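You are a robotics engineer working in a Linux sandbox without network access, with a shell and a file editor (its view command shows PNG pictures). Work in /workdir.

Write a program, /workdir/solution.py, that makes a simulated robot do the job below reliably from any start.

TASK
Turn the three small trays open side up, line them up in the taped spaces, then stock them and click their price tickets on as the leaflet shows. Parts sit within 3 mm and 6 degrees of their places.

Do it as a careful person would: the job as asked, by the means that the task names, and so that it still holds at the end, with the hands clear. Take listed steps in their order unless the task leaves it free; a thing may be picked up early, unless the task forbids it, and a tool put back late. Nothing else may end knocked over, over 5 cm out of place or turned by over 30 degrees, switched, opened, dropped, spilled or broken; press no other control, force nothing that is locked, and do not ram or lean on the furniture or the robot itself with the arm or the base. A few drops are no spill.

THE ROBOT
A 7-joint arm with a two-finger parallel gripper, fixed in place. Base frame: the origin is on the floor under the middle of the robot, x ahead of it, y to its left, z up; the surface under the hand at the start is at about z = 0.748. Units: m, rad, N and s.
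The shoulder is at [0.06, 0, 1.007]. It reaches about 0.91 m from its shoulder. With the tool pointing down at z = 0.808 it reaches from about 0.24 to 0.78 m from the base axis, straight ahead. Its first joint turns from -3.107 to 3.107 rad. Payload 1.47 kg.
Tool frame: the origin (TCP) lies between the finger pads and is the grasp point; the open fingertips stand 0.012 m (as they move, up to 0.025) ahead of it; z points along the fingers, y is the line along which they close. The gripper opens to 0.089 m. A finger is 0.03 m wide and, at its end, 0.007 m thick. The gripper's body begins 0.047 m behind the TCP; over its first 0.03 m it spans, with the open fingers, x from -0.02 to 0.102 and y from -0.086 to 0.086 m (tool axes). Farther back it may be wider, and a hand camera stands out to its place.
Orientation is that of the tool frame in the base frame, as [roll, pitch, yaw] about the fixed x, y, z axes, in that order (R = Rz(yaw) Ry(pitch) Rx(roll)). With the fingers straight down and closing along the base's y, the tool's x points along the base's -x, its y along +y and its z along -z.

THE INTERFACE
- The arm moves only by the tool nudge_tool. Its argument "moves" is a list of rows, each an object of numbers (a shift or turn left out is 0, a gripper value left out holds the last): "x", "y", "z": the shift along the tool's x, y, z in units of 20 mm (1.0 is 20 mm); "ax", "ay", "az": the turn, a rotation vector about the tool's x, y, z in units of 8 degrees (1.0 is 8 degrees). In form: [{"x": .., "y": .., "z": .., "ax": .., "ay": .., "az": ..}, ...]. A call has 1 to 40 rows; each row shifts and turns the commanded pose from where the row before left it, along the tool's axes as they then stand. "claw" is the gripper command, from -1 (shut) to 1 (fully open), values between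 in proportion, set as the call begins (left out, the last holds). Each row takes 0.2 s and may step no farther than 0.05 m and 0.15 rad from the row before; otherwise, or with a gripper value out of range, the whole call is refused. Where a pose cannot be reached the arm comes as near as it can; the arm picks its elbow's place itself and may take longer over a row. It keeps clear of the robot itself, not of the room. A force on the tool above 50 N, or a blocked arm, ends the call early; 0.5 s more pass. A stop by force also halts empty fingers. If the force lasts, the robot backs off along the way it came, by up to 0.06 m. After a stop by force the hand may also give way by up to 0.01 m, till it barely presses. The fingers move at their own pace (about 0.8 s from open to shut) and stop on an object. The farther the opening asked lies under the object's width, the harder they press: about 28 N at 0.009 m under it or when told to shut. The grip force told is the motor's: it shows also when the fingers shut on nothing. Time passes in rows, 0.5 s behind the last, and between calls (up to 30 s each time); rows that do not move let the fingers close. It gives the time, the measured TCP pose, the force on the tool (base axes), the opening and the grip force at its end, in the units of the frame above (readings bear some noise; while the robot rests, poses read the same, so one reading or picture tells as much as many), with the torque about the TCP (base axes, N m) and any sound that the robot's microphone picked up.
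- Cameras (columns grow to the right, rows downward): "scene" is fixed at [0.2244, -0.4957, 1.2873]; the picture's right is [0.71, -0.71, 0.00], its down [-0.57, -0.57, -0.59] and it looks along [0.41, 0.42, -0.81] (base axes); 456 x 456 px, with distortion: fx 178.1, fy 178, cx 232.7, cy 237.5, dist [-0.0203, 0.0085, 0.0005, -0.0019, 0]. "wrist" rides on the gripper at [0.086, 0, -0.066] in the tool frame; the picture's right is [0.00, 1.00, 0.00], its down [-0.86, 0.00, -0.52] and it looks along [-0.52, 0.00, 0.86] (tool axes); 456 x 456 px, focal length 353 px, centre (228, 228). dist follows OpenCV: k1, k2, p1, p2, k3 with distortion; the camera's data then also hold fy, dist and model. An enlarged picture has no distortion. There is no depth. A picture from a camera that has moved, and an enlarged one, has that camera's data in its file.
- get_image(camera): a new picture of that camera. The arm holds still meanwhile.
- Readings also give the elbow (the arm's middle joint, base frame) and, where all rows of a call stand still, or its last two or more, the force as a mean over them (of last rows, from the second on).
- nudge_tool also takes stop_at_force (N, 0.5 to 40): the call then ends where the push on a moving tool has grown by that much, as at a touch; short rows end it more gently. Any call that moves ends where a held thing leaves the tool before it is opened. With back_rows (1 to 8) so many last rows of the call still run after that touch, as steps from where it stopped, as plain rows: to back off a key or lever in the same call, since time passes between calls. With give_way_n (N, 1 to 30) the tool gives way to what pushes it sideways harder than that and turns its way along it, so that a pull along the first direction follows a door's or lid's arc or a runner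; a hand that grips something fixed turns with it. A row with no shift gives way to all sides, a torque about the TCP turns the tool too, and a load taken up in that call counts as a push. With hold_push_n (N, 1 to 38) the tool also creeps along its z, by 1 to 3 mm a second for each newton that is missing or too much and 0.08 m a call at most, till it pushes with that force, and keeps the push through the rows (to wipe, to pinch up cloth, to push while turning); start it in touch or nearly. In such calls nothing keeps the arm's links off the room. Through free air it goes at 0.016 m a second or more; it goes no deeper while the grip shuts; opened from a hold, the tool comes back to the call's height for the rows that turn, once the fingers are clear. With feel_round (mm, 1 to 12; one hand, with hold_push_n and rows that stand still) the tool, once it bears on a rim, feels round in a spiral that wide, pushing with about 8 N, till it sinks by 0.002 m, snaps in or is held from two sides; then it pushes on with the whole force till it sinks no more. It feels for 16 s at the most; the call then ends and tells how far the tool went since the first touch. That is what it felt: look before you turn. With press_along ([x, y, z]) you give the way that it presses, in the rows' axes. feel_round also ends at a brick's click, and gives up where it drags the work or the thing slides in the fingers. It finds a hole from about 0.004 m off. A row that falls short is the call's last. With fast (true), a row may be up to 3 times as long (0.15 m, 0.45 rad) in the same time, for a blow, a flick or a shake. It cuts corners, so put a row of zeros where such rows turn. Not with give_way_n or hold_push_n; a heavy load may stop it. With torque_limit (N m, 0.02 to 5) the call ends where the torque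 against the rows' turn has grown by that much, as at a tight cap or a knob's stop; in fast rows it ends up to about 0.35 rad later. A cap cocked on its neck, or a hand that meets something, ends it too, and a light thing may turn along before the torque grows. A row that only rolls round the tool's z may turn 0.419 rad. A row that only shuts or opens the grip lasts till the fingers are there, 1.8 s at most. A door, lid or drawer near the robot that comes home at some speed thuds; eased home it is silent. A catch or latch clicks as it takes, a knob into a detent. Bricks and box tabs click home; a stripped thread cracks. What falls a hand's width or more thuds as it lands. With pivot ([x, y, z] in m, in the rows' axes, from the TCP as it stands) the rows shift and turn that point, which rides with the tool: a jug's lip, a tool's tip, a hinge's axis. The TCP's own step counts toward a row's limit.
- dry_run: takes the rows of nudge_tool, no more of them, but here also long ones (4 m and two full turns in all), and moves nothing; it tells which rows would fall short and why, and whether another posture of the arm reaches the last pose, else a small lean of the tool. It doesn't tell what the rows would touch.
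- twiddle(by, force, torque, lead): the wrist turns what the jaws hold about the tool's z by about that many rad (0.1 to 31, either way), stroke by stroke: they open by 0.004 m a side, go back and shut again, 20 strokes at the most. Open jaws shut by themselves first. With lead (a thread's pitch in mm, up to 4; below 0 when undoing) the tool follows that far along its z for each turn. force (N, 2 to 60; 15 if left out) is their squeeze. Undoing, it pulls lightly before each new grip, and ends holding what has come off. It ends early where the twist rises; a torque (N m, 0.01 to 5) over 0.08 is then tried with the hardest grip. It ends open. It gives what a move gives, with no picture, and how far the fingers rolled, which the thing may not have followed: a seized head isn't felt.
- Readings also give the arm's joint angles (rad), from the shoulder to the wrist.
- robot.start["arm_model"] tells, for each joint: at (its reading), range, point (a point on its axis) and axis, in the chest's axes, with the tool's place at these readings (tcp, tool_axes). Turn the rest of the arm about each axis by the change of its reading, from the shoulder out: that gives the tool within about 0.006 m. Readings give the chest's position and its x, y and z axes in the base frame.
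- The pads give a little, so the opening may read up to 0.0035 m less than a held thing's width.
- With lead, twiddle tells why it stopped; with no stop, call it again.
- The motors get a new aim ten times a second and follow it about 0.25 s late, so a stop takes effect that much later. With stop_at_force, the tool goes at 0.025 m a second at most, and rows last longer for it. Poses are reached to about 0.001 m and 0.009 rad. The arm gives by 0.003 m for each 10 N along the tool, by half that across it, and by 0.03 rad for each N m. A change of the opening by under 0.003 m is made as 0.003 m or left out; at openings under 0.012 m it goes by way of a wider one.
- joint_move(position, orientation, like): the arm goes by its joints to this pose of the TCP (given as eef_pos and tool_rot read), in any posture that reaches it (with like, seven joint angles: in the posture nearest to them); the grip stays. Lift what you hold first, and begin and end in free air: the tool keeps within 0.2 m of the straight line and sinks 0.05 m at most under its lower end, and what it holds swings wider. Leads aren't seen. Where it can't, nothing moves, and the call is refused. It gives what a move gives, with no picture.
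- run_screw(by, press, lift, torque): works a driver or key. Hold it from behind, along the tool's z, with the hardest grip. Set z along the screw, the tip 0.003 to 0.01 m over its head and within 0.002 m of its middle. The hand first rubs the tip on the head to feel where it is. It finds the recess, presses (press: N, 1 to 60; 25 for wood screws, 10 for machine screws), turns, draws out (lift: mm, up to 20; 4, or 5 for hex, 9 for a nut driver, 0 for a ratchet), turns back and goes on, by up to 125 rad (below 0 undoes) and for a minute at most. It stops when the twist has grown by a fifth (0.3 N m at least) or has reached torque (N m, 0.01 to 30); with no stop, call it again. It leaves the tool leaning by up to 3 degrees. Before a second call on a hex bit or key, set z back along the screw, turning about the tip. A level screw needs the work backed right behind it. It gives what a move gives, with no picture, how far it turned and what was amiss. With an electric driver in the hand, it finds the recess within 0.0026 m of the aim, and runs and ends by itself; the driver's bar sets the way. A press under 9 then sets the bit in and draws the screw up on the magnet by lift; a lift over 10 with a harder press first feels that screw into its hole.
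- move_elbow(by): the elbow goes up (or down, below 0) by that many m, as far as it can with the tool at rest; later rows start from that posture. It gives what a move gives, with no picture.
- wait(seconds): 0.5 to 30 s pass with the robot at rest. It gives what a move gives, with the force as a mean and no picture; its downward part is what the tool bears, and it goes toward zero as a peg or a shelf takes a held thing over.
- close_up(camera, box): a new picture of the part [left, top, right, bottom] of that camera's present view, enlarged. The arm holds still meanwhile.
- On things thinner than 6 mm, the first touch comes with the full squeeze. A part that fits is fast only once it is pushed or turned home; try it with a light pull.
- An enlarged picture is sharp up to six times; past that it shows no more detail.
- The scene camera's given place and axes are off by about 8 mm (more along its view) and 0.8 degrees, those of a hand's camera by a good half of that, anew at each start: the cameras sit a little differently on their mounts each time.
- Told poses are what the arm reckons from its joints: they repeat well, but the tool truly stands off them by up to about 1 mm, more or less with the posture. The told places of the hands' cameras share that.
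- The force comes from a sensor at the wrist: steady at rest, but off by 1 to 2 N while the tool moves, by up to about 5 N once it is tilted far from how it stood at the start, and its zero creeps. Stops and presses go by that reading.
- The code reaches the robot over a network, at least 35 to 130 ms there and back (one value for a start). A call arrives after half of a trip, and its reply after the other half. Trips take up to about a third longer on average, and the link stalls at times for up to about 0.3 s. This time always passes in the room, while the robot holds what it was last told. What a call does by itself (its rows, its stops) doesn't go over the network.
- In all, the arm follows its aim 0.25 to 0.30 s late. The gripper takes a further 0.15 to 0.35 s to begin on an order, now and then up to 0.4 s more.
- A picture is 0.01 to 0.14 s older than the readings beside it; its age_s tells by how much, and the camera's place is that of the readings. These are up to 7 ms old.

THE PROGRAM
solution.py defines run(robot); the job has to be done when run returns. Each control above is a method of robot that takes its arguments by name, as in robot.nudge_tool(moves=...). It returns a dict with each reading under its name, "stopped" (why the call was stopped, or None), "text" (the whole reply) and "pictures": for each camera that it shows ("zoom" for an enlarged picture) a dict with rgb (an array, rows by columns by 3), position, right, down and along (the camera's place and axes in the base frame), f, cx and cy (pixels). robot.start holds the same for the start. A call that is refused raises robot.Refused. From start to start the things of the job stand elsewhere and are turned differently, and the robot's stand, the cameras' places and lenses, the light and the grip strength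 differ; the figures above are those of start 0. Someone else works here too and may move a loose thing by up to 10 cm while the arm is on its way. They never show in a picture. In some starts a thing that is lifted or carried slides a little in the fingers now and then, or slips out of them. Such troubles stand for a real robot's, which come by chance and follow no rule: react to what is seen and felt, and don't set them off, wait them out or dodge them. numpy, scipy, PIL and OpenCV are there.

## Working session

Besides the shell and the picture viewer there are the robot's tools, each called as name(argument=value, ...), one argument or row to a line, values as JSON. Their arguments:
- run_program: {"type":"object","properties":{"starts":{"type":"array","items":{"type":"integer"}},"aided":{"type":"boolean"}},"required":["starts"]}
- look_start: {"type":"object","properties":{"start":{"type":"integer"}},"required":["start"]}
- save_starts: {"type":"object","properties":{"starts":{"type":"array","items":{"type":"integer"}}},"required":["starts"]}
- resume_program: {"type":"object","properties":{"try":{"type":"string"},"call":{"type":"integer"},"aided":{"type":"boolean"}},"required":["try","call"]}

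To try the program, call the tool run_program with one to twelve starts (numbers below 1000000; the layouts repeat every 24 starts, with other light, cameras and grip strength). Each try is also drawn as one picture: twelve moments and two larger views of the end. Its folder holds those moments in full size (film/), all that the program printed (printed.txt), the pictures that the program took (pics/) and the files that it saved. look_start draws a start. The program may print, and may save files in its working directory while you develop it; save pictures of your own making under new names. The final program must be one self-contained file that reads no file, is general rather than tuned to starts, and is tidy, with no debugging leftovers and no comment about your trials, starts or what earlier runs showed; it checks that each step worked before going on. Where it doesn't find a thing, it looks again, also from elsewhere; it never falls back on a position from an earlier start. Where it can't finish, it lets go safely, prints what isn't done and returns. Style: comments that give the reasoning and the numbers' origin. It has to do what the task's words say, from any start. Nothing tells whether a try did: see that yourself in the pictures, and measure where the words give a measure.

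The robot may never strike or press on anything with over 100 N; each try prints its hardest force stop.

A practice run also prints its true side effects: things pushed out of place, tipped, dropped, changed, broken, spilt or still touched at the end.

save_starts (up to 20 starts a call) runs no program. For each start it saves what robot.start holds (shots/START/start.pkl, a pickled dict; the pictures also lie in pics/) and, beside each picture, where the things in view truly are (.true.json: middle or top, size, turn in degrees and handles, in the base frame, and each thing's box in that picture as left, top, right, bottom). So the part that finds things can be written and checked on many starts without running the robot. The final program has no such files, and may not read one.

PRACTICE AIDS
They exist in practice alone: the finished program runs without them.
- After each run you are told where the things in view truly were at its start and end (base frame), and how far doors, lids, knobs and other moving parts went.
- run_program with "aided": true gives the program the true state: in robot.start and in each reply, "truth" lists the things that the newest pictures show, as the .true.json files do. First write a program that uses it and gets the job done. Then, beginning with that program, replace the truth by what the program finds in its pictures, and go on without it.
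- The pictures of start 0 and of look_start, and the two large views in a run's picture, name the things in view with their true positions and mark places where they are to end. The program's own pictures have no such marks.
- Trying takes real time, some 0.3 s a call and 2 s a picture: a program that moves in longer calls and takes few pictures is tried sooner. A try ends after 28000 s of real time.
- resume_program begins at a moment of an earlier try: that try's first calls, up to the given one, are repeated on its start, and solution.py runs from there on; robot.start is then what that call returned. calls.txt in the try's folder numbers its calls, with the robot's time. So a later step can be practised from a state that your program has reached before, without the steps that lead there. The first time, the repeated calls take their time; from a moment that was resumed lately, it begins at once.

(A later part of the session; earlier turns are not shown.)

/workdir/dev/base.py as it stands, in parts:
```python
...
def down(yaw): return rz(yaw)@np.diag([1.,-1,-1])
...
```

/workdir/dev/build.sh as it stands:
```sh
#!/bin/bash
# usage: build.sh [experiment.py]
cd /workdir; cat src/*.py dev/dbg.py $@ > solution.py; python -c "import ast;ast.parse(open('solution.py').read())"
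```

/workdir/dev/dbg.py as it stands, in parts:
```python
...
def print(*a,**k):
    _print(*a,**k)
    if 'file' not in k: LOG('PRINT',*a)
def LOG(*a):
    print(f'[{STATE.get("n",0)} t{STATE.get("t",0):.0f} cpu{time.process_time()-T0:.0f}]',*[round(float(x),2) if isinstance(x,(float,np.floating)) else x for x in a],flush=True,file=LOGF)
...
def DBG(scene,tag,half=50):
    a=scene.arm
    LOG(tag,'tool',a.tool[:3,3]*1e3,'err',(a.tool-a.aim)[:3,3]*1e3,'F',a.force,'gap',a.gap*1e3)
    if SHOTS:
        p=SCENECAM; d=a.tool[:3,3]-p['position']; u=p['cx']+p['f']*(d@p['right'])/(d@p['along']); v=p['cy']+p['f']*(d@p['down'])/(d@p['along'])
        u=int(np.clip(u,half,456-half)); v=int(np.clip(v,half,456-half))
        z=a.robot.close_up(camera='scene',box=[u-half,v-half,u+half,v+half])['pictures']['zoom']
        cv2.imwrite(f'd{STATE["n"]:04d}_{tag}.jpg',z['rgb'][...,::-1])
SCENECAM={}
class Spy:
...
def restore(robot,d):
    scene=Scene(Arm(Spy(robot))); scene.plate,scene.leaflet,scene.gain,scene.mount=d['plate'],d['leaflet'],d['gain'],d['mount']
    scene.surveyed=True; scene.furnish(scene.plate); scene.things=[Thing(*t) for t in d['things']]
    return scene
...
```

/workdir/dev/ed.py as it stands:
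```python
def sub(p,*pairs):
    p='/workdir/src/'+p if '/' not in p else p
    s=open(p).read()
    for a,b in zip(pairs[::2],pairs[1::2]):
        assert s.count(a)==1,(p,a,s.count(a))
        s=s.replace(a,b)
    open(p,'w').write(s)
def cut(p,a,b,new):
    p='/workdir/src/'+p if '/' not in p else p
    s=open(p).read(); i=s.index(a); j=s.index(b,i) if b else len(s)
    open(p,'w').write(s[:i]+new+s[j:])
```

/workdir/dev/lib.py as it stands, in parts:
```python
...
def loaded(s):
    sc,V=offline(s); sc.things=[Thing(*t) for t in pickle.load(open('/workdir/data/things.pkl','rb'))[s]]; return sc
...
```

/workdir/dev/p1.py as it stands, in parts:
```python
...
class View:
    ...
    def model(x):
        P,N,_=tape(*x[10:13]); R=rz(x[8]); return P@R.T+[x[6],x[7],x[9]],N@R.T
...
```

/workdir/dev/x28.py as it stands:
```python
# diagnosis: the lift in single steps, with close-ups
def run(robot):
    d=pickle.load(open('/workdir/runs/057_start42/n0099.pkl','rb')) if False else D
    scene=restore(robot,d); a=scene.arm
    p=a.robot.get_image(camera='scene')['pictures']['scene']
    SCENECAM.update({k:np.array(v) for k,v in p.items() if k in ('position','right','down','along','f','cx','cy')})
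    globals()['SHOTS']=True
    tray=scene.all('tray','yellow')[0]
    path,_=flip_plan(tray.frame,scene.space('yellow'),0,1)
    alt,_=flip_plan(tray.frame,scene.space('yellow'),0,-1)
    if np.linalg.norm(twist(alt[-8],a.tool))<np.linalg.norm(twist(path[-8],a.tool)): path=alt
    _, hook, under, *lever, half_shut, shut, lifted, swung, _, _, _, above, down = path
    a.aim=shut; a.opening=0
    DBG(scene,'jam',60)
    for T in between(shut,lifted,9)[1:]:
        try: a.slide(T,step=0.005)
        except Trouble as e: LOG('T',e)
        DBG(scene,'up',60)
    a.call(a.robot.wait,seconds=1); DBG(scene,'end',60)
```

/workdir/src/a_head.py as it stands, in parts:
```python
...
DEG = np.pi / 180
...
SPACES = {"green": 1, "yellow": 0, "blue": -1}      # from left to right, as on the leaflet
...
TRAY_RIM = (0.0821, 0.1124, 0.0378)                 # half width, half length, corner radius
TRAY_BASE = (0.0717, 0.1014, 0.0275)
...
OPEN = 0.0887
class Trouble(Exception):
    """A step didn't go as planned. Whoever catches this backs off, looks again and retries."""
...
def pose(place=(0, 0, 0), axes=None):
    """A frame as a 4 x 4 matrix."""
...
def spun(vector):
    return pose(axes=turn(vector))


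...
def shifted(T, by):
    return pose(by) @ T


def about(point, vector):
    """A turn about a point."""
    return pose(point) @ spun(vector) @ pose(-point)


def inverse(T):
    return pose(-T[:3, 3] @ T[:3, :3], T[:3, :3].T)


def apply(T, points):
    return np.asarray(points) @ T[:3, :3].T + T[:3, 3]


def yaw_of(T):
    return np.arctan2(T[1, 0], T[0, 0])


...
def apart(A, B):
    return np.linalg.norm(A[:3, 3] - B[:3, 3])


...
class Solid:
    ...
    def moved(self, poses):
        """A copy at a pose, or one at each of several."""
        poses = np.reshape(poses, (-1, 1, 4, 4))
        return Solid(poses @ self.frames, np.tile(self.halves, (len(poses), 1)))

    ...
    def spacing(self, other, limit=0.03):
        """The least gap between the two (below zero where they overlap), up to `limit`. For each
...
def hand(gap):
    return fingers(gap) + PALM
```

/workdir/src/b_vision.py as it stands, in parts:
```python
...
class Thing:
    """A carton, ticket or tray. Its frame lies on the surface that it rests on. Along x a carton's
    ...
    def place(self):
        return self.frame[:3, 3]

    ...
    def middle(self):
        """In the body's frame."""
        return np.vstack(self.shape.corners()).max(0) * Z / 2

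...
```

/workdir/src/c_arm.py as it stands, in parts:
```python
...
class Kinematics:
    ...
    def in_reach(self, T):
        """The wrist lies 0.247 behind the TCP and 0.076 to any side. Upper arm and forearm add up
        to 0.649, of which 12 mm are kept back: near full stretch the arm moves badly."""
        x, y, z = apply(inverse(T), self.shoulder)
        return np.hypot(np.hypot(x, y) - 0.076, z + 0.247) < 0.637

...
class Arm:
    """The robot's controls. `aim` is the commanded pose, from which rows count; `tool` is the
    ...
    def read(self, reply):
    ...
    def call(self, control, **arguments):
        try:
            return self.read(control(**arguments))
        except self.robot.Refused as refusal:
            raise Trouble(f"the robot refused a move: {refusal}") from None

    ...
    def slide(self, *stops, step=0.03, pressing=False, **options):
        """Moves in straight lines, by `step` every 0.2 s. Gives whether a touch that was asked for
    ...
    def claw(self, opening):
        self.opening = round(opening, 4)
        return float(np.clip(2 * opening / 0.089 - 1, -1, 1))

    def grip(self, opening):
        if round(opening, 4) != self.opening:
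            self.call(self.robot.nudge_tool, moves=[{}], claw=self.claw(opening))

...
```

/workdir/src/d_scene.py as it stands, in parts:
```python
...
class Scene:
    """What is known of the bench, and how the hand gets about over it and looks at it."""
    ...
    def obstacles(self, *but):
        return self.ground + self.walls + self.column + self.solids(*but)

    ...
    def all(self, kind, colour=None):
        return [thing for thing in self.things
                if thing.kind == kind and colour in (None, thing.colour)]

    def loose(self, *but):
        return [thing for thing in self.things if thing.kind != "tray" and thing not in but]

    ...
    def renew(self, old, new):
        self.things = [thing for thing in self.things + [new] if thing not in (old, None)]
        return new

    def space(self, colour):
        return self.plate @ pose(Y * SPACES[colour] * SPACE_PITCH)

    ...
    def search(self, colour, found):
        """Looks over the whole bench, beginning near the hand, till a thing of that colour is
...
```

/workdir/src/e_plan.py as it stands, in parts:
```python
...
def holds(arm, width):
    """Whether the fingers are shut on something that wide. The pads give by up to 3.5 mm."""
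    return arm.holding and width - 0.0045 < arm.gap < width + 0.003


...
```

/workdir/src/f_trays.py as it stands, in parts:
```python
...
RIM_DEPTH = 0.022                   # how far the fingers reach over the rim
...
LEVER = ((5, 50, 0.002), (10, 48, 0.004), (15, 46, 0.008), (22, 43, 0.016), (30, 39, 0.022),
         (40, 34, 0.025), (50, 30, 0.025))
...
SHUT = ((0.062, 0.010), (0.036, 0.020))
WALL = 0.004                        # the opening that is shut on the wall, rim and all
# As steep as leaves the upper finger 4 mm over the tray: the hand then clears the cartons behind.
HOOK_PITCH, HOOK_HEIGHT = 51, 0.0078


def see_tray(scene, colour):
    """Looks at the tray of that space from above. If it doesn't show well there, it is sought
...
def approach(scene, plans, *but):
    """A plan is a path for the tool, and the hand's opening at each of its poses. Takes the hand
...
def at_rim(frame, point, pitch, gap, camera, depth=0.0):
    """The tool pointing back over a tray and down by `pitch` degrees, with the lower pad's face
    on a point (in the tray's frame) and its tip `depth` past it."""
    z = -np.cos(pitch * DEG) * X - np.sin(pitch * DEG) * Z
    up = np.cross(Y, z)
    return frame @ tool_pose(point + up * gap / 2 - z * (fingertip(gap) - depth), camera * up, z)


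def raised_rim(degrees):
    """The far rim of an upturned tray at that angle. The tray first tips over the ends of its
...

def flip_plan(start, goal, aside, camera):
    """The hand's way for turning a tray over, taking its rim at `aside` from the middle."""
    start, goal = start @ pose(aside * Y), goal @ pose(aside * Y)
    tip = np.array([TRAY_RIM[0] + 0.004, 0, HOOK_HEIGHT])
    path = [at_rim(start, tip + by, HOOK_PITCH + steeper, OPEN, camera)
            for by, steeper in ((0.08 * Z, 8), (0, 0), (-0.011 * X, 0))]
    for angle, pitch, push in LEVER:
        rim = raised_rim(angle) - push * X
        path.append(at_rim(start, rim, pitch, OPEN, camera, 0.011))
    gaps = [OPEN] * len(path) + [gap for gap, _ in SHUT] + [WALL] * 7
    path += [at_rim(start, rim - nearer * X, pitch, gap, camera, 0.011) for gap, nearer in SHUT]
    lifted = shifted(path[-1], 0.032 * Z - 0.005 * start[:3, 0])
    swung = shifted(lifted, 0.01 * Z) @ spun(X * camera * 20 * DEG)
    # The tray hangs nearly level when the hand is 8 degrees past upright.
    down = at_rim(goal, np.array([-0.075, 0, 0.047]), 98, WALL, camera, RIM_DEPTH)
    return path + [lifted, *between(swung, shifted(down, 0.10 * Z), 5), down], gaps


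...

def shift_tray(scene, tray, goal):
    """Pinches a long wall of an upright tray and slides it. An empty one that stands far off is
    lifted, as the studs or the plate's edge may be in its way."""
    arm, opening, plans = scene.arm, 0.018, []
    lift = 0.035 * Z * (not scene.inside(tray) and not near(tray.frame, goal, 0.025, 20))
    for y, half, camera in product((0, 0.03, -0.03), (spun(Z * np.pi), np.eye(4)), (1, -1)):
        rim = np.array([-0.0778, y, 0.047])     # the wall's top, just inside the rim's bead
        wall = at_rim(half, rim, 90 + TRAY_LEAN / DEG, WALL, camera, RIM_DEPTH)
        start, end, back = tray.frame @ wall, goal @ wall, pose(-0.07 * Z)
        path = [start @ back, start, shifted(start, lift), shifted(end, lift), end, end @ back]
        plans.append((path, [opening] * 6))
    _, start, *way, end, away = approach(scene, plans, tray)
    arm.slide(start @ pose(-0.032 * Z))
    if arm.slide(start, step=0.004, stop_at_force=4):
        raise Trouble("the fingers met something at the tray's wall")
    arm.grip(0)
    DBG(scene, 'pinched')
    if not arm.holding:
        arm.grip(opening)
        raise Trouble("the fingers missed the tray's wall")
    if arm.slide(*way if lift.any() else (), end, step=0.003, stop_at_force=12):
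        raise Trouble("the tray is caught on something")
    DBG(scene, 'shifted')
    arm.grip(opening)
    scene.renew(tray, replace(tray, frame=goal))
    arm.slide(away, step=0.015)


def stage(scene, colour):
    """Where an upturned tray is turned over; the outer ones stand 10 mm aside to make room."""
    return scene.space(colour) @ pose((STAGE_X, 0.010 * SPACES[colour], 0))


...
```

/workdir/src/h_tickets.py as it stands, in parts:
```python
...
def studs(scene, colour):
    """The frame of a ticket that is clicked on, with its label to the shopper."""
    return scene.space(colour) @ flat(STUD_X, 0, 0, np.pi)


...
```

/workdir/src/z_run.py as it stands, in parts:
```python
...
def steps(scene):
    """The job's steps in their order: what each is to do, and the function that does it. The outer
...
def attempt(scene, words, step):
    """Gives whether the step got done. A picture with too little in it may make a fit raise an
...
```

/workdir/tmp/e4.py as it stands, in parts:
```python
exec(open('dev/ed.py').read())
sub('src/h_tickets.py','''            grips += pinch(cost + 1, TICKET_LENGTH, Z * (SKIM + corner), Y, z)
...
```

View /workdir/tmp/a.png

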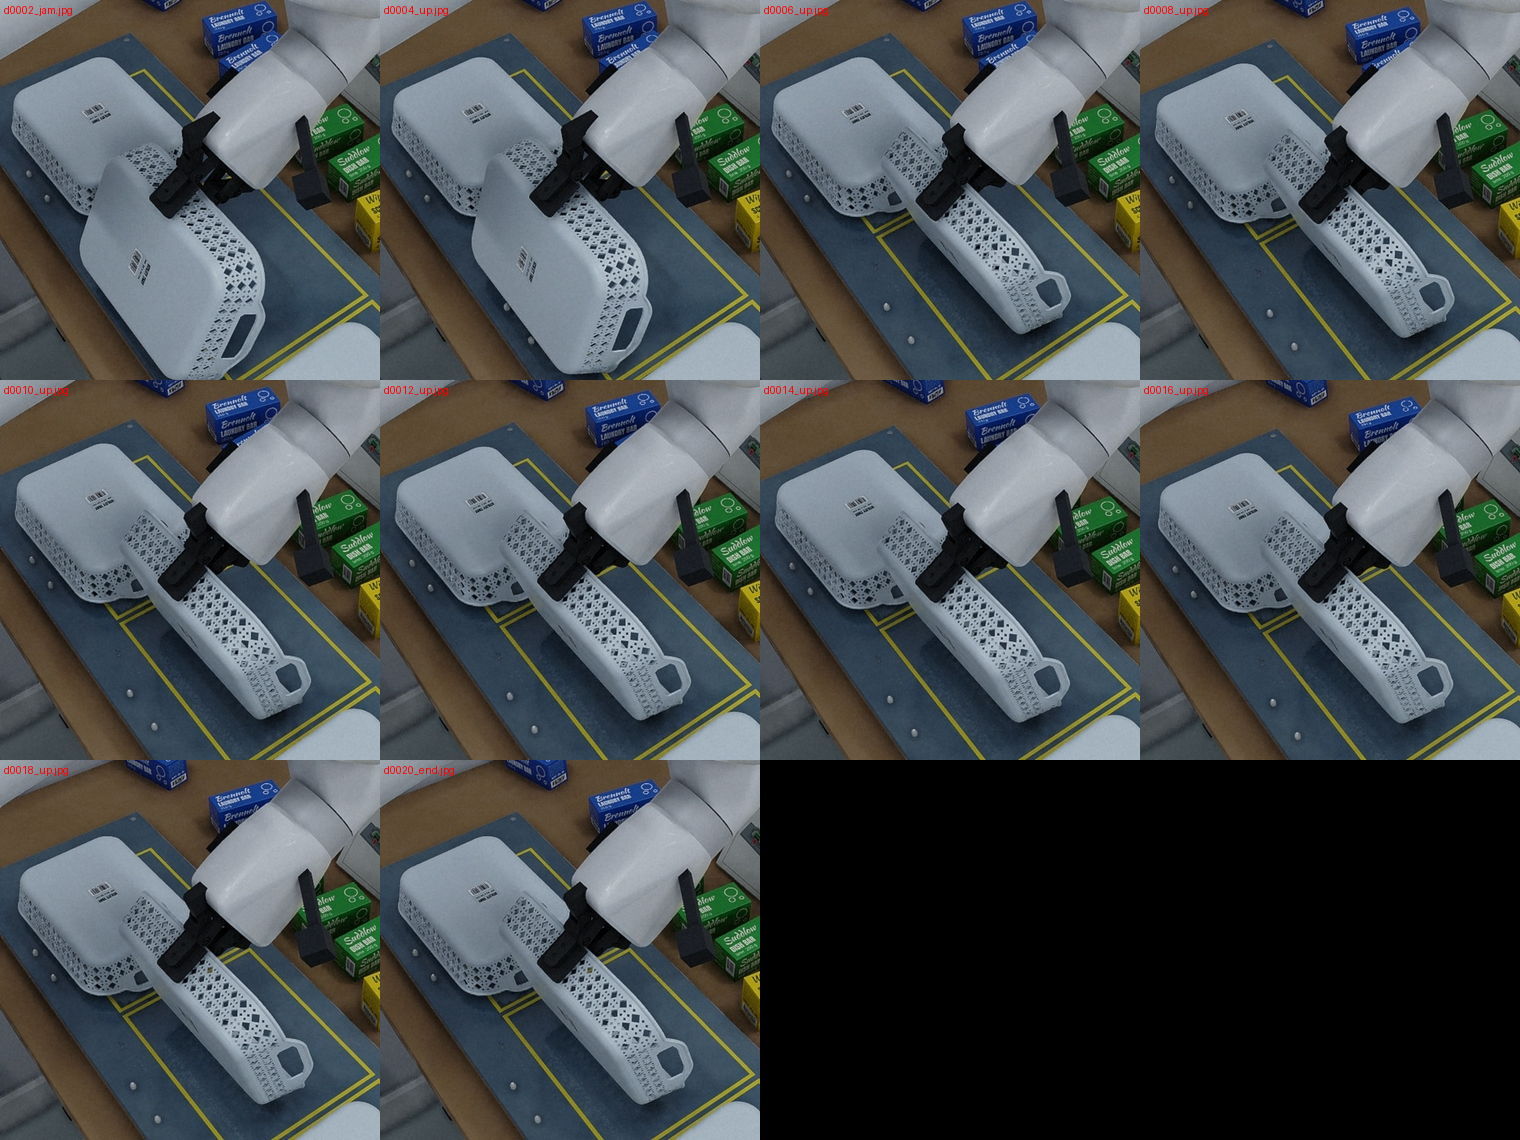

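```bash
cd /workdir; cat dev/lib.py; cat tmp/t5.py; cat src/e_plan.py
```

```text
import glob,pickle,time,sys
for f in sorted(glob.glob('/workdir/src/*.py')): exec(compile(open(f).read(),f,'exec'))
np.set_printoptions(precision=2,suppress=True,linewidth=200)
CAL=pickle.load(open('/workdir/data/cal.pkl','rb'))
def loadv(s,t='t',cal=True):
    log,st=pickle.load(open(f'/workdir/data/{t}{s}.pkl','rb')); x,g=CAL[s]; V=[]
    if not cal: g=white_balance(log[1:4])
    for p in log: V.append(View(p,fingers(OPEN).moved(pose(p['p'],p['R'])),g,x[:6]*cal))
    return V,flat(x[6],x[7],x[9],x[8]),st
def overlay(v,things,k=2):
    im=cv2.resize(np.clip(v.rgb*(0.5+0.5*v.clear[...,None]),0,255).astype('u1'),None,fx=k,fy=k,interpolation=cv2.INTER_CUBIC)
    for t in things:
        if v.pixel(t.place)<=0.05/v.focal: continue
        for u in v.project(t.outline(v)[0])*k: cv2.circle(im,(int(u[0]),int(u[1])),1,(255,0,0),-1)
        u=v.project(t.place)*k; cv2.putText(im,f'{t.kind[0]}{t.state[0]}{t.quality:.2f}',(int(u[0])-25,int(u[1])),0,.5,(255,0,255),2)
        if t.state=='lying': cv2.line(im,tuple(map(int,u)),tuple(map(int,v.project(t.place+0.03*t.frame[:3,0])*k)),(0,0,0),2)
    return im
def show(ims,cols,f='/workdir/tmp/a.png'):
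    ims=list(ims)
    while len(ims)%cols: ims.append(ims[0]*0)
    cv2.imwrite(f,np.vstack([np.hstack(ims[i:i+cols]) for i in range(0,len(ims),cols)])[...,::-1])

class FakeRobot:
    class Refused(Exception): pass
    def __init__(s,st): s.start=st
def offline(s):
    V,pl,st=loadv(s); p2,m,L=pickle.load(open('/workdir/data/cal2.pkl','rb'))[s]
    sc=Scene(Arm(FakeRobot(st))); sc.plate=p2; sc.leaflet=L; sc.mount=m; sc.furnish(p2)
    for v in V: v.remount(m)
    return sc,V
def pack(T): return [(t.kind,t.colour,t.state,t.frame,t.quality) for t in T]
def loaded(s):
    sc,V=offline(s); sc.things=[Thing(*t) for t in pickle.load(open('/workdir/data/things.pkl','rb'))[s]]; return sc
import json,os

def runscene(pk):
    d=pickle.load(open(pk,'rb')); st=pickle.load(open('/workdir/shots/0/start.pkl','rb'))
    sc=Scene(Arm(FakeRobot(st))); sc.plate,sc.leaflet,sc.gain,sc.mount=d['plate'],d['leaflet'],d['gain'],d['mount']
    sc.furnish(sc.plate); sc.things=[Thing(*t) for t in d['things']]; sc.d=d; sc.arm.tool=sc.arm.aim=d['tool']; sc.arm.posture=d['q']; return sc
def runview(sc,png,gap=OPEN):
    j=json.load(open(png[:-4]+'.json')); p={k:np.array(j[k]) for k in ('position','right','down','along','f','cx','cy')}; p['rgb']=cv2.imread(png)[...,::-1]
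    up=-p['down']; z=np.cos(CAMERA_TILT)*p['along']+np.sin(CAMERA_TILT)*up; T=tool_pose(p['position'],p['right'],z)@pose(-CAMERA)
    return View(p,fingers(gap).moved(T),sc.gain,sc.mount)
import glob,json
def picof(pk):
    """the wrist picture that belongs to a notice pickle"""
    d=pickle.load(open(pk,'rb')); eye=apply(d['tool'],CAMERA); run=os.path.dirname(pk); n=int(pk[-8:-4])
    fs=sorted(glob.glob(run+'/pics/*_wrist.json'),key=lambda f:int(os.path.basename(f).split('_')[0]))[1:]
    ns=[int(l.split()[0]) for l in open(run+'/calls.txt') if 'get_image' in l][-len(fs):]
    c=[(np.linalg.norm(np.array(json.load(open(f))['position'])-eye),f,k) for f,k in zip(fs,ns)]
    c=[(abs(k-n),f) for e,f,k in c if e<min(x[0] for x in c)+1e-3]
    return min(c)[1][:-5]+'.png'
def LOG(*a): pass
def SHOW(*a): pass
def KEEP(*a): pass
def DBG(*a): pass
# offline: chains of carton moves with random print directions
import sys
exec(open('dev/lib.py').read())
def carry(scene,move,finish=None):
    scene.renew(move.thing,move.goal.thing); scene.arm.posture=move.put.postures[0]; scene.arm.tool=move.put.path[0]
    OUT.append(f'{"T" if scene.tray_at(move.goal.thing.place) else "f"}{move.cost:.0f}/{np.arccos(-move.put.path[-1][2,2])/DEG:.0f}')
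def press_and_slide(*a): OUT.append('drag')
Scene.travel=lambda s,T,q,load=None: None
Scene.look=lambda *a: None
Scene.make_sure=lambda *a: None
Arm.grip=lambda *a: None
def line_up_tray(*a): pass
def clear_up(*a): pass
for s in range(int(sys.argv[1]),20,2):
    rng=np.random.default_rng(s)
    t0=time.time(); sc=loaded(s); sc.things=[replace(t,frame=t.frame@spun(Z*np.pi*rng.integers(2))) if t.kind=='carton' else t for t in sc.loose()]+[Thing('tray',c,'up',sc.space(c),1) for c in SPACES]; line=[]
    sc.arm.posture=np.array([0,0,0,1.8,0,1.3,0.])
    for c in SPACES:
        OUT=[]
        try: stock_tray(sc,c)
        except Trouble as e: OUT.append('FAIL '+str(e))
        line.append(' '.join(OUT))
    # turn each in the tray
    OUT=[]
    for c in SPACES:
        t=sc.all('carton',c)[rng.integers(3)]; sc.renew(t,replace(t,frame=t.frame@spun(Z*np.pi)))
        try: stock_tray(sc,c)
        except Trouble as e: OUT.append('FAIL '+str(e))
    print(s,' | '.join(line),'||',' '.join(OUT),round(time.time()-t0),flush=True)

# ------------------------------------------------------------------------ taking and putting

LIFT = 0.085        # takes a thing from the bench 10 mm over the trays' handles
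# The opening asked lies so far under a thing's width. That presses a soft carton with 15 N; the
# full 28 N would dent it.
SQUEEZE = 0.0065
DOWNWARD = -0.3     # a tool that points less down than this has the wrist on the bench


@dataclass(eq=False)
class Grip:
    """A way to take a thing, with the tool's pose in its body's frame."""
    cost: float
    width: float
    tool: np.ndarray


@dataclass(eq=False)
class Goal:
    """Where a thing is to rest, and its body's frame as the fingers let go."""
    cost: float
    thing: Thing
    body: np.ndarray


@dataclass(eq=False)
class Reach:
    """One end of a move: the hand's way down, its opening, and what the tightness there costs."""
    path: np.ndarray
    opening: float
    cost: float
    postures: np.ndarray = None


@dataclass(eq=False)
class Move:
    cost: float
    thing: Thing
    grip: Grip
    goal: Goal
    take: Reach
    put: Reach


def pinch(cost, width, tip, y, z):
    """The grips, with the camera on either side, that have the fingertips' middle at `tip`."""
    place = tip - z * fingertip(width)
    return [Grip(cost, width, tool_pose(place, side * y, z)) for side in (1, -1)]


def way_down(T, load, others):
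    """From above to a tool pose, in the plane of the pads; at a slant if the load lies under an
    overhang there. None if it can't get out."""
    for slant in (0, 20 * DEG, -20 * DEG):
        up = turn(T[:3, 1] * slant) @ unit(Z - T[2, 1] * T[:3, 1])
        path = between(shifted(T, LIFT * up), T, 6)
        if load.moved(path).spacing(others, 0) > load.moved(T).spacing(others, 0) - 0.003:
            return path
    return None


def reach_for(scene, thing, body, T, width, *but):
    """The way down to a tool pose at a thing whose body's frame is `body`, with the opening that
    leaves the most room; None if there is no room. Gaps under 6 mm cost, but not those to the
    ground, whose height is known to a millimetre."""
    if T[2, 2] > DOWNWARD or not scene.arm.model.in_reach(T):
        return None
    others, own = scene.walls + scene.column + scene.solids(thing, *but), thing.shape.moved(body)
    shut = hand(width).moved(T)
    if shut.spacing(scene.ground) < 0.0005 or PALM.moved(T).spacing(scene.stock()) < 0.003:
        return None
    path, most, rooms = way_down(T, own.moved(inverse(T)), others), shut.spacing(others, 0.006), []
    if path is None or most <= 0:
        return None
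    for side in (0.012, 0.0065, 0.004, 0.0018):
        opening = round(min(width + 2 * side, OPEN), 4)
        swept = hand(opening).moved(path)
        if swept.spacing(scene.ground) > 0.0005:
            rooms.append((min(most, swept.spacing(others + own, 0.006)), opening))
            if rooms[-1][0] == most:
                break
    room, opening = max(rooms, default=(0, 0))
    return Reach(path, opening, (0.006 - room) / 0.002) if room > 0.0005 else None


def with_postures(scene, reach, near):
    postures = scene.postures_along(reach.path, near)
    if postures is None:
        return None
    strain = scene.arm.model.strain(postures[-1], near)
    return replace(reach, postures=postures, cost=reach.cost + strain)


def taking(scene, thing, grip, *but):
    """The hand's way to a grip, with the arm's postures, or None."""
    take = reach_for(scene, thing, thing.body, thing.body @ grip.tool, grip.width, *but)
    return with_postures(scene, take, scene.arm.posture) if take else None


def can_take(scene, grips, *but):
    """Tells of a goal whether the thing could be taken from there by one of the grips."""
    return lambda goal: any(taking(scene, goal.thing, grip, *but) for grip in grips)


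def load_of(thing, grip):
    return thing.shape.moved(inverse(grip.tool))


def plan_move(scene, thing, grips, goals, wanted=lambda goal: True):
    """The cheapest move of a thing by one of the grips to one of the goals, or None. A goal has to
    be `wanted` too, which is asked last because it may take long."""
    grips, goals = (sorted([replace(choice, cost=choice.cost + scene.whim()) for choice in choices],
                           key=lambda choice: choice.cost) for choices in (grips, goals))
    best, others = None, scene.walls + scene.solids(thing)
    ups = np.reshape([goal.body[2, :3] for goal in goals], (-1, 3))

    @lru_cache(maxsize=None)
    def allowed(goal):
        return thing.shape.moved(goal.body).spacing(others, 0) > -0.004 and wanted(goal)

    for grip in [grip for grip in grips if (ups @ grip.tool[:3, 2] < DOWNWARD).any()]:
        if best and grip.cost + goals[0].cost >= best.cost:
            break
        take = taking(scene, thing, grip)
        for goal in goals if take else []:
            cost = grip.cost + take.cost + goal.cost
            if best and cost >= best.cost:
                break
            put = reach_for(scene, thing, goal.body, goal.body @ grip.tool, grip.width)
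            if not put or best and cost + put.cost >= best.cost or not allowed(goal):
                continue
            put = with_postures(scene, put, take.postures[0])
            if not put or best and cost + put.cost >= best.cost:
                continue
            body = hand(grip.width) + load_of(thing, grip)
            if any(scene.routes(take.postures[0], put.postures[0], body, thing, straight=True)):
                best = Move(cost + put.cost, thing, grip, goal, take, put)
    return best


def free_goals(scene, thing, state, lie=np.eye(4)):
    """Goals on the bench behind the plate and beside its ends; `lie` is the frame of a thing that
    is to be askew, on such a spot. The cheapest have much room round them, and are near the
    thing, far from the bench's edges, and 0.55 m from the shoulder, where the hand can lean any
    way."""
    spots = [(x, y) for x in (0.17, 0.205) for y in np.arange(-0.52, 0.53, 0.04)]
    spots += [(x, y) for x in np.arange(-0.11, 0.14, 0.04) for y in (-0.51, 0.51)]
    patch = Solid.of(((-0.04, -0.04, 0), (0.04, 0.04, 0.05)))
    others, goals = scene.walls + scene.solids(thing), []
    for x, y in spots:
        spot = scene.plate @ pose((x, y, -PLATE_THICK))
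        room, place = patch.moved(spot).spacing(others, 0.04), spot[:3, 3]
        if room > 0.015:
            radius = np.linalg.norm((place - scene.arm.model.shoulder)[:2])
            cost = (30 * (0.04 - room) + 3 * apart(spot, thing.frame) + 8 * abs(radius - 0.55)
                    + 15 * max(0, 0.15 - x + BENCH_X[0]) + 15 * max(0, 0.15 + abs(y) - BENCH_Y))
            for degrees in range(0, 360, 30):
                resting = replace(thing, state=state, frame=spot @ spun(Z * degrees * DEG) @ lie,
                                  new="askew" in (state, thing.state))
                goals.append(Goal(cost, resting, resting.body))
    return goals


def holds(arm, width):
    """Whether the fingers are shut on something that wide. The pads give by up to 3.5 mm."""
    return arm.holding and width - 0.0045 < arm.gap < width + 0.003


def take(scene, move):
    """Shuts the fingers on the thing. A last picture on the way shows whether it is still there;
    being at a slant, that picture is true to 3 mm only."""
    arm, thing, path = scene.arm, move.thing, move.take.path
    scene.travel(path[0], move.take.postures[0])
    arm.grip(move.take.opening)
    thing.new = True
    view, others = scene.snap(), scene.obstacles(thing)
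    fit = refine(thing, [view], others, reaches=FINE)
    share, coloured = cover(fit, view, others)
    LOG('hover', fit.quality, share, coloured, (inverse(thing.frame) @ fit.frame)[:2, 3] * 1e3, wrap(yaw_of(fit.frame) - yaw_of(thing.frame)) / DEG); SHOW(scene, view, [fit], 'hover')
    there = fit.quality >= 0.45 and coloured >= 0.25 and near(fit.frame, thing.frame, 0.004, 5)
    if share > 0.3 and not there:
        scene.notice(view)
        raise Trouble(f"the {thing} isn't where it was")
    arm.slide(path[1])
    if arm.slide(path[-1], step=0.004, stop_at_force=5) and apart(arm.tool, path[-1]) > 0.003:
        raise Trouble(f"the fingers met something at the {thing}")
    arm.grip(move.grip.width - SQUEEZE if move.grip.width > 0.02 else 0)
    DBG(scene, 'shut')
    if not holds(arm, move.grip.width):
        raise Trouble(f"the fingers missed the {thing}")
    scene.renew(thing, None)
    scene.taken = thing


def bring(scene, move):
    """Lifts the held thing and carries it over its place."""
    arm = scene.arm
    arm.slide(move.take.path[-2], step=0.005)
    arm.slide(move.take.path[0], step=0.015)
    DBG(scene, 'lifted')
    if holds(arm, move.grip.width):
        scene.travel(move.put.path[0], move.put.postures[0], load_of(move.thing, move.grip))
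    if not holds(arm, move.grip.width):
        raise Trouble(f"the {move.thing} has slipped")


def let_go(scene, move):
    arm = scene.arm
    DBG(scene, 'put')
    arm.grip(move.put.opening)
    scene.renew(None, move.goal.thing)
    scene.taken = None
    arm.slide(move.put.path[-2], step=0.006)
    arm.slide(move.put.path[0], step=0.02)


def put(scene, move):
    """Sets the held thing down. It is let go 0.5 mm over its place: pressing it on would push it
    aside, as the arm gives askew."""
    arm, path = scene.arm, shifted(move.put.path, 0.0005 * Z)
    arm.slide(path[1])
    if arm.slide(path[-2], step=0.005, stop_at_force=5) or (
            arm.slide(path[-1], step=0.002, stop_at_force=3) and apart(arm.tool, path[-1]) > 0.012):
        raise Trouble(f"the {move.thing} " + ("met something" if arm.holding else "has slipped"))
    let_go(scene, move)


def carry(scene, move, finish=put):
    """Makes a move. If it fails with the thing still in the hand, that goes back where it was.
    For a small correction the thing is raised by just 2 mm."""
    arm, start, end = scene.arm, move.take.path[-1], move.put.path[-1]
    LOG('MOVE', move.thing.kind, move.thing.colour, move.thing.state, '->', move.goal.thing.state, 'cost', move.cost, 'grip', move.grip.cost, 'tilt', np.arccos(-move.take.path[-1][2, 2]) / DEG, np.arccos(-move.put.path[-1][2, 2]) / DEG, 'open', move.take.opening * 1e3, move.put.opening * 1e3, 'rooms', move.take.cost, move.put.cost, 'from', apply(inverse(scene.plate), move.thing.place) * 1e3, 'to', apply(inverse(scene.plate), move.goal.thing.place) * 1e3)
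    take(scene, move)
    if finish is put and apart(start, end) < 0.012 and np.linalg.norm(twist(start, end)) < 15 * DEG:
        arm.slide(*shifted(np.array([start, end]), 0.002 * Z), shifted(end, 0.0005 * Z), step=0.002)
        return let_go(scene, move)
    try:
        bring(scene, move)
        finish(scene, move)
        scene.failures = 0
    except Trouble:
        if holds(arm, move.grip.width):
            rise = max(0.005, (move.put.path[0] - arm.tool)[2, 3])
            arm.slide(shifted(arm.tool, rise * Z), step=0.01)
            scene.travel(move.take.path[0], move.take.postures[0], load_of(move.thing, move.grip))
            put(scene, replace(move, goal=Goal(0, move.thing, move.thing.body), put=move.take))
        raise
```

```bash
cd /workdir; cat > tmp/f1.py <<'E'
exec(open('dev/lib.py').read())
for s in range(20):
    sc=loaded(s); sc.things=sc.loose()+[Thing('tray',c,'down',stage(sc,c),1) for c in SPACES]; sc.arm.posture=np.array([0,0,0,1.8,0,1.3,0.])
    line=[]
    for c in SPACES:
        tray=sc.all('tray',c)[0]; res=[]
        for pitch in (30,40,50,60):
            best=-1
            for aside,camera in product((0,-0.02*np.sign(tray.place[1])),(1,-1)):
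                path,_=flip_plan(tray.frame,sc.space(c),aside,camera); shut=path[-8]
                for dx in np.arange(0,0.14,0.005):
                    T=shifted(shut,dx*sc.plate[:3,0]+0.01*Z)@spun(X*camera*(pitch-30)*DEG)
                    if not sc.arm.model.in_reach(T) or hand(WALL).moved(T).spacing(sc.obstacles(tray))<0.002: break
                    if aside==0: best=max(best,dx)
            res.append(int(best*1e3))
        line.append(str(res))
    print(s,sc.plate[:2,3],round(yaw_of(sc.plate)/DEG),*line)
E
python tmp/f1.py
```

```text
0 [ 0.4  -0.11] 0 [140, 140, 140, 140] [140, 140, 140, 140] [80, 105, 140, 140]
1 [ 0.4  -0.01] 0 [125, 140, 140, 140] [140, 140, 140, 140] [125, 140, 140, 140]
2 [ 0.4 -0. ] 0 [125, 140, 140, 140] [140, 140, 140, 140] [120, 140, 140, 140]
3 [ 0.45 -0.05] 0 [90, 120, 140, 140] [110, 140, 140, 140] [55, 80, 115, 140]
4 [0.4  0.09] 0 [85, 110, 140, 140] [140, 140, 140, 140] [140, 140, 140, 140]
5 [ 0.4  -0.15] 0 [140, 140, 140, 140] [140, 140, 140, 140] [55, 80, 110, 140]
6 [ 0.4 -0. ] 0 [125, 140, 140, 140] [140, 140, 140, 140] [120, 140, 140, 140]
7 [ 0.45 -0.1 ] 0 [100, 130, 140, 140] [105, 135, 140, 140] [30, 55, 90, 125]
8 [0.4  0.09] 0 [85, 110, 140, 140] [140, 140, 140, 140] [140, 140, 140, 140]
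9 [ 0.4 -0.1] 0 [140, 140, 140, 140] [140, 140, 140, 140] [80, 110, 140, 140]
10 [ 0.4  -0.05] 0 [140, 140, 140, 140] [140, 140, 140, 140] [105, 130, 140, 140]
11 [ 0.45 -0.01] 0 [75, 105, 140, 140] [110, 140, 140, 140] [70, 100, 135, 140]
12 [ 0.45 -0.  ] 0 [75, 105, 140, 140] [115, 140, 140, 140] [75, 100, 135, 140]
13 [ 0.4  -0.01] 0 [125, 140, 140, 140] [140, 140, 140, 140] [120, 140, 140, 140]
14 [ 0.4  -0.11] 0 [140, 140, 140, 140] [140, 140, 140, 140] [80, 105, 140, 140]
15 [ 0.4  -0.05] 0 [140, 140, 140, 140] [140, 140, 140, 140] [105, 130, 140, 140]
16 [0.4 0.2] 0 [25, 50, 80, 115] [140, 140, 140, 140] [140, 140, 140, 140]
17 [ 0.45 -0.06] 0 [90, 120, 140, 140] [110, 140, 140, 140] [50, 80, 115, 140]
18 [ 0.5  -0.06] 0 [40, 70, 105, 140] [60, 90, 130, 140] [5, 30, 65, 100]
19 [ 0.45 -0.11] 0 [100, 130, 140, 140] [105, 135, 140, 140] [30, 55, 90, 125]
```

```bash
cd /workdir; python - <<'E'
s=open('dev/x28.py').read()
i=s.index("    DBG(scene,'jam',60)")
open('dev/x28h.py','w').write(s[:i].replace("    p=a.robot.get_image(camera='scene')['pictures']['scene']\n    SCENECAM.update({k:np.array(v) for k,v in p.items() if k in ('position','right','down','along','f','cx','cy')})\n    globals()['SHOTS']=True\n",""))
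E
cat > tmp/b.py <<'E'
    for T in (lifted,lifted):
        try: a.slide(T,step=0.004)
        except Trouble as e: LOG('T',e)
        DBG(scene,'up',60)
    a.call(a.robot.wait,seconds=1); DBG(scene,'end',60)
    a.robot.get_image(camera='scene')
E
dev/build.sh tmp/D.py dev/x28h.py tmp/b.py
```

```text
(no output)
```

resume_program(
  try="057_start42",
  call=109,
)

```text
start 42: the program ran to its end; ended at 168 s after 4 calls; force stops 0; side effects: row tray is still touched; picture: runs/059_start42/film.png
truly, at the start (base frame, m): 
truly, at the end (base frame, m): small basket tray middle [0.47, 0.194, 0.786], turned -88.0 degrees; small basket tray middle [0.467, -0.056, 0.865], turned -88.0 degrees; small basket tray middle [0.469, -0.304, 0.786], turned -88.0 degrees; dish bar pack middle [0.701, 0.043, 0.76], turned -8.0 degrees; dish bar pack middle [0.709, -0.029, 0.76], turned -1.0 degrees; scrub pad pack middle [0.686, -0.111, 0.767], turned -10.0 degrees; scrub pad pack middle [0.69, -0.19, 0.767], turned -7.0 degrees; scrub pad pack middle [0.698, -0.253, 0.767], turned 0.0 degrees; laundry bar pack middle [0.696, 0.47, 0.763], turned -77.0 degrees; laundry bar pack middle [0.74, 0.285, 0.763], turned -11.0 degrees; price ticket middle [0.674, -0.313, 0.747], turned -175.0 degrees; price ticket middle [0.654, -0.42, 0.747], turned 83.0 degrees; price ticket middle [0.82, -0.406, 0.747], turned -83.0 degrees; leaflet middle [0.874, -0.082, 0.873], turned -91.0 degrees
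```

```bash
cd /workdir; cat runs/059_start42/log.txt runs/059_start42/trace.txt
```

```text
[1 t166 cpu0] up tool [445.4 -55.6 935.6] err [-0.1 -0.2 -0. ] F [ 0.1 -0.3 -0.8] gap 2.9
[2 t167 cpu0] up tool [445.6 -55.6 935.5] err [ 0.1 -0.2 -0.1] F [ 0.1 -0.3 -0.9] gap 2.9
[3 t168 cpu0] end tool [445.6 -55.5 935.5] err [ 0.1 -0.1 -0.1] F [ 0.1 -0.3 -0.8] gap 2.9
1 t165.7 nudge [445.4 -55.6 935.6] F[ 0.1 -0.3 -0.8] gap 2.9 25.3 q[-0.   0.7 -0.1  1.4 -0.1  2.1  1.4] 9 
2 t166.6 nudge [445.6 -55.6 935.5] F[ 0.1 -0.3 -0.9] gap 2.9 24.5 q[-0.   0.7 -0.1  1.4 -0.1  2.1  1.4] 1 
3 t168.2 wait [445.6 -55.5 935.5] F[ 0.1 -0.3 -0.8] gap 2.9 24.9 q[-0.   0.7 -0.1  1.4 -0.1  2.1  1.4] 0 
```

```bash
cd /workdir; for s in $(seq 0 19); do for d in runs/0[45]*_start$s; do [ -f $d/log.txt ] && n=$(grep -c levered $d/log.txt) && [ $n -ge 2 ] && echo "$d: $(grep -i 'left the tool\|has slipped\|has slid' $d/log.txt | grep PRINT | sed 's/PRINT Trying to//; s/stopped in row//; s/the held thing left.*//; s/cpu[0-9]*//' | tr '\n' ';' | cut -c1-250)"; done; done
```

```text
runs/047_start0: 
runs/054_start0: 
runs/055_start0: 
runs/047_start1: 
runs/051_start1: [240 t376 ]  stock the green cartons:  5: ;[321 t492 ]  stock the green cartons:  5: ;[1273 t1830 ]  click the blue ticket on: the blue ticket has slid in the fingers.;
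runs/047_start2: [177 t272 ]  stock the green cartons: ;[861 t1237 ]  click the blue ticket on: ;
runs/054_start2: [936 t1336 ] PRINT While backing off:  1: ;
runs/055_start2: 
runs/051_start3: [109 t168 ]  turn the tray for the green cartons:  8: ;
runs/054_start3: 
runs/047_start4: 
runs/054_start4: 
runs/055_start4: 
runs/047_start5: [435 t656 ]  stock the blue cartons: ;
runs/054_start5: [229 t351 ]  stock the green cartons:  5: ;
runs/055_start5: [500 t737 ]  stock the yellow cartons: ;
runs/047_start6: [512 t800 ]  stock the blue cartons:  5: ;[513 t801 ] PRINT While backing off:  1: ;
runs/051_start6: [1121 t1699 ]  click the yellow ticket on: the yellow ticket has slipped.;[1123 t1700 ] PRINT While backing off:  1: ;
runs/055_start6: [746 t1105 ]  stock the blue cartons: ;[773 t1144 ]  stock the blue cartons:  4: ;[853 t1264 ]  stock the blue cartons: ;[1544 t2227 ]  click the blue ticket on: the blue ticket has slid in the fingers.;[1628 t2327 ]  click the blue ticket on: the bl
runs/051_start7: [197 t319 ]  stock the green cartons:  5: ;
runs/055_start7: [240 t388 ]  stock the green cartons:  5: ;
runs/051_start8: 
runs/051_start9: 
runs/054_start9: 
runs/051_start10: [468 t745 ]  stock the blue cartons:  5: ;[1009 t1577 ]  click the yellow ticket on:  20: ;
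runs/054_start10: 
runs/055_start10: [282 t444 ]  stock the green cartons:  5: ;[582 t890 ]  stock the blue cartons: the blue carton has slipped.;[584 t891 ] PRINT While backing off:  1: ;[648 t985 ]  stock the blue cartons: ;[1259 t1858 ]  click the blue ticket on: ;
runs/051_start11: 
runs/055_start11: 
runs/051_start12: 
runs/047_start13: 
runs/054_start13: 
runs/055_start13: 
runs/047_start14: 
runs/054_start14: 
runs/047_start15: [461 t721 ]  stock the blue cartons:  5: ;
runs/054_start15: [407 t621 ]  stock the yellow cartons: the yellow carton has slipped.;[409 t622 ] PRINT While backing off:  1: ;
runs/051_start16: [532 t828 ]  click the green ticket on: the green ticket has slipped.;[591 t917 ]  click the green ticket on:  18: ;[721 t1111 ]  click the green ticket on:  5: ;[755 t1158 ]  click the green ticket on:  5: ;
runs/055_start16: [1039 t1471 ]  click the blue ticket on:  5: ;
runs/047_start17: [195 t296 ]  stock the green cartons:  5: ;[236 t352 ]  stock the green cartons:  5: ;[585 t875 ]  click the green ticket on:  5: ;
runs/054_start17: 
runs/055_start17: [282 t424 ]  stock the green cartons:  5: ;[444 t653 ]  stock the green cartons:  4: ;
runs/047_start18: 
runs/050_start18: 
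runs/051_start18: [463 t706 ]  stock the blue cartons:  5: ;[609 t916 ]  stock the blue cartons:  7: ;
runs/055_start18: 
runs/051_start19: 
runs/054_start19: 
```

```bash
cd /workdir; cat > tmp/flips2.py <<'E'
import re,glob,numpy as np
Zs=[]
for d in sorted(glob.glob('runs/0[345]*_start*')):
    try: log=open(d+'/log.txt').read().splitlines()
    except: continue
    for i,l in enumerate(log):
        if '] down tool' in l:
            z=float(re.search(r'tool \[(.*?)\]',l).group(1).split()[2])
            lev=[x for x in log[max(0,i-8):i] if 'levered' in x]
            if not lev: continue
            zl=float(re.search(r'tool \[(.*?)\]',lev[-1]).group(1).split()[2])
            seen=[x for x in log[i+1:i+4] if 'seen' in x]
            x=float(re.search(r'up \[(.*?)\]',seen[0]).group(1).split()[0]) if seen and ' up ' in seen[0] else np.nan
            fa=any('STOPPED' in x for x in log[i-6:i])
            Zs.append((z-zl+120,x)); 
            if fa or abs(Zs[-1][0]-1)>3.5: print(d,l[:14],round(Zs[-1][0],1),x,fa)
Zs=np.array(Zs); print(len(Zs)); print(np.histogram(Zs[:,0],bins=np.arange(-8,12,1))); print(np.histogram(Zs[~np.isnan(Zs[:,1]),1],bins=np.arange(-12,8,1)))
E
python tmp/flips2.py
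```

```text
runs/047_start0 [92 t144 cpu18 20.0 -0.2 False
runs/047_start0 [111 t180 cpu1 20.7 1.3 False
runs/047_start0 [132 t221 cpu1 20.4 -0.2 False
runs/047_start1 [101 t145 cpu1 21.1 0.6 False
runs/047_start1 [120 t178 cpu1 21.7 1.7 False
runs/047_start1 [152 t228 cpu1 21.3 0.7 False
runs/047_start13 [91 t137 cpu18 15.8 3.9 False
runs/047_start13 [110 t172 cpu1 20.4 1.4 False
runs/047_start13 [130 t206 cpu1 21.7 -0.6 False
runs/047_start14 [93 t146 cpu17 21.1 1.3 False
runs/047_start14 [112 t182 cpu1 20.4 1.3 False
runs/047_start14 [133 t222 cpu1 20.3 0.2 False
runs/047_start15 [114 t172 cpu1 20.6 0.8 False
runs/047_start15 [133 t209 cpu1 20.5 0.6 False
runs/047_start15 [153 t246 cpu1 15.8 1.0 False
runs/047_start17 [104 t151 cpu1 21.1 1.2 False
runs/047_start17 [123 t187 cpu2 9.0 2.8 False
runs/047_start17 [144 t224 cpu2 21.9 -0.1 False
runs/047_start18 [89 t137 cpu18 20.6 -0.5 False
runs/047_start18 [109 t173 cpu1 20.6 -0.4 False
runs/047_start2 [111 t163 cpu1 22.0 -0.2 False
runs/047_start2 [130 t198 cpu1 19.8 -0.4 False
runs/047_start2 [150 t236 cpu1 8.1 1.2 False
runs/047_start4 [161 t246 cpu2 9.3 3.1 False
runs/047_start4 [182 t284 cpu2 19.9 1.3 False
runs/047_start4 [206 t329 cpu2 21.8 0.3 False
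runs/047_start5 [115 t166 cpu1 13.8 2.5 False
runs/047_start5 [134 t198 cpu2 20.9 0.4 False
runs/047_start5 [155 t234 cpu2 19.1 -1.4 False
runs/047_start6 [89 t140 cpu17 10.4 2.0 False
runs/047_start6 [108 t176 cpu1 21.0 1.2 False
runs/047_start6 [128 t213 cpu1 20.9 -0.3 False
runs/054_start13 [116 t177 cpu2 12.4 -1.7 False
runs/054_start13 [136 t215 cpu2 5.6 -1.4 False
runs/054_start4 [152 t236 cpu2 6.4 -2.1 False
runs/055_start13 [103 t152 cpu1 6.5 -1.9 False
runs/055_start6 [157 t251 cpu1 4.4 -2.2 True
runs/056_start32 [156 t255 cpu2 5.8 -2.3 False
runs/056_start35 [96 t152 cpu21 1.8 -2.0 True
runs/057_start36 [114 t182 cpu2 5.0 -3.2 False
runs/057_start41 [111 t176 cpu2 7.8 -1.1 False
207
(array([  0,   0,   0,   0,   0,   0,   0,   0,  16, 109,  38,   1,   4,
         3,   2,   1,   1,   2,   1]), array([-8, -7, -6, -5, -4, -3, -2, -1,  0,  1,  2,  3,  4,  5,  6,  7,  8,
        9, 10, 11]))
(array([ 0,  0,  0,  0,  0,  1,  4, 38, 69, 44, 18, 10,  7, 10,  3,  2,  0,
        0,  0]), array([-12, -11, -10,  -9,  -8,  -7,  -6,  -5,  -4,  -3,  -2,  -1,   0,
         1,   2,   3,   4,   5,   6,   7]))
```

```bash
cd /workdir; cp -r src src_v7; python - <<'E'
exec(open('dev/ed.py').read())
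cut('src/f_trays.py','def flip_plan(','def shift_tray(','''def flip_plan(start, goal, aside, back, camera):
    """The hand's way for turning a tray over, taking its rim at `aside` from the middle. A tray
    that slips while it is on edge topples toward the bench's front, only 65 mm from the studs. So
    it is drawn `back` from there before it leaves the plate, and then swung down round its foot,
    just over the plate."""
    start, goal = start @ pose(aside * Y), goal @ pose(aside * Y)
    tip = np.array([TRAY_RIM[0] + 0.004, 0, HOOK_HEIGHT])
    path = [at_rim(start, tip + by, HOOK_PITCH + steeper, OPEN, camera)
            for by, steeper in ((0.08 * Z, 8), (0, 0), (-0.011 * X, 0))]
    for angle, pitch, push in LEVER:
        rim = raised_rim(angle) - push * X
        path.append(at_rim(start, rim, pitch, OPEN, camera, 0.011))
    gaps = [OPEN] * len(path) + [gap for gap, _ in SHUT] + [WALL] * 7
    path += [at_rim(start, rim - nearer * X, pitch, gap, camera, 0.011) for gap, nearer in SHUT]
    drawn = shifted(path[-1], back * goal[:3, 0])
    lifted = shifted(drawn, 0.020 * Z)      # 5 mm more than lets the tray swing through upright
    # The tray hangs nearly level when the hand is 8 degrees past upright.
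    level = at_rim(np.eye(4), np.array([-0.072, 0, 0.047]), 98, WALL, camera, RIM_DEPTH)
    parts = np.linspace(1, 0, 5)
    swing = [goal @ about(TRAY_BASE[0] * X, Y * part * (98 - pitch) * DEG) @ level for part in parts]
    short = (lifted - swing[0])[:3, 3] * (1, 1, 0)
    swing = [shifted(T, part ** 3 * short + CLEAR * Z) for T, part in zip(swing, parts)]
    return path + [drawn, lifted, *swing[1:], goal @ level], gaps


def flip_tray(scene, tray, goal):
    """Turns an upturned tray over, drawing it as far back as the arm reaches. Where the middle of
    its rim is out of reach, the rim is taken nearer by, but still opposite the studs."""
    arm, asides = scene.arm, (0, -0.02 * np.sign(tray.place[1]))
    plans = (flip_plan(tray.frame, goal, *choice)
             for choice in product(asides, (0.10, 0.075, 0.05, 0.025, 0), (1, -1)))
    path = approach(scene, plans, tray)
    (_, hook, under, *lever, half_shut, shut, drawn, lifted), swing, down = np.split(path, (-5, -1))
    arm.slide(shifted(hook, 0.012 * Z), step=0.02)
    if arm.slide(hook, step=0.003, stop_at_force=6) and apart(arm.tool, hook) > 0.003:
        raise Trouble("the finger met something beside the tray")
    arm.slide(under, step=0.003)
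    arm.slide(*lever, step=0.006)
    DBG(scene, 'levered'); LOG('BACK', apart(shut, drawn) * 1e3)
    for (gap, _), T in zip(SHUT, (half_shut, shut)):
        arm.slide(T, step=0.005, claw=arm.claw(gap))
    arm.grip(0)
    # The tray is jammed till it has been lifted. As it snaps flat between the pads, the robot may
    # take it for lost and stop; the opening tells whether it is.
    for T in (drawn, lifted):
        with suppress(Trouble):
            arm.slide(T, step=0.006)
        DBG(scene, 'drawn')
    arm.slide(lifted, step=0.004)
    DBG(scene, 'lifted')
    if not holds(arm, WALL + 0.001):
        raise Trouble("the tray's wall isn't between the fingers")
    arm.slide(*swing, step=0.012)
    DBG(scene, 'above')
    arm.slide(shifted(down[0], -0.004 * Z), step=0.002, stop_at_force=3)
    DBG(scene, 'down')
    arm.grip(0.016)
    scene.renew(tray, replace(tray, state="up", frame=goal))
    arm.slide(arm.aim @ pose(-0.07 * Z), step=0.015)


''')
sub('src/f_trays.py','''HOOK_PITCH, HOOK_HEIGHT = 51, 0.0078
''','''HOOK_PITCH, HOOK_HEIGHT = 51, 0.0078
CLEAR = 0.014                       # under a swung tray, which may hang 10 mm low in the grip
''')
E
cat > dev/x29.py <<'E'
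# flips only, with the tray's true place in the grip
_DBG=DBG
def DBG(scene,tag,half=60):
    _DBG(scene,tag,half)
    if tag in TAGS:
        a=scene.arm; r=a.robot.get_image(camera='scene')
        key=lambda x,w: next(v for kk,v in x.items() if w in kk)
        L=[np.array(key(x,'middle')) for x in r.get('truth') or [] if 'tray' in str(x)]
        if L:
            m=min(L,key=lambda m:abs(m[1]-a.tool[1,3])); u=apply(inverse(a.tool),m)*1e3
            LOG('GRIP',tag,'along',u[2],'across',abs(u[1]),'side',u[0],'plate',apply(inverse(scene.plate),m)*1e3)
TAGS=('drawn','above')
def run(robot):
    scene=Scene(Arm(Spy(robot))); left=steps(scene)
    while not left[0][0].startswith('line'):
        globals()['TRIES']=3
        if not attempt(scene,*left.pop(0)): return
E
cat > tmp/b.py <<'E'
def run(robot):
    scene=restore(robot,D); a=scene.arm
    p=a.robot.get_image(camera='scene')['pictures']['scene']
    SCENECAM.update({k:np.array(v) for k,v in p.items() if k in ('position','right','down','along','f','cx','cy')})
    globals()['SHOTS']=True
    flip_tray(scene,scene.all('tray','yellow')[0],scene.space('yellow')); see_tray(scene,'yellow')
E
dev/build.sh tmp/D.py dev/x29.py tmp/b.py
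```

```text
(no output)
```

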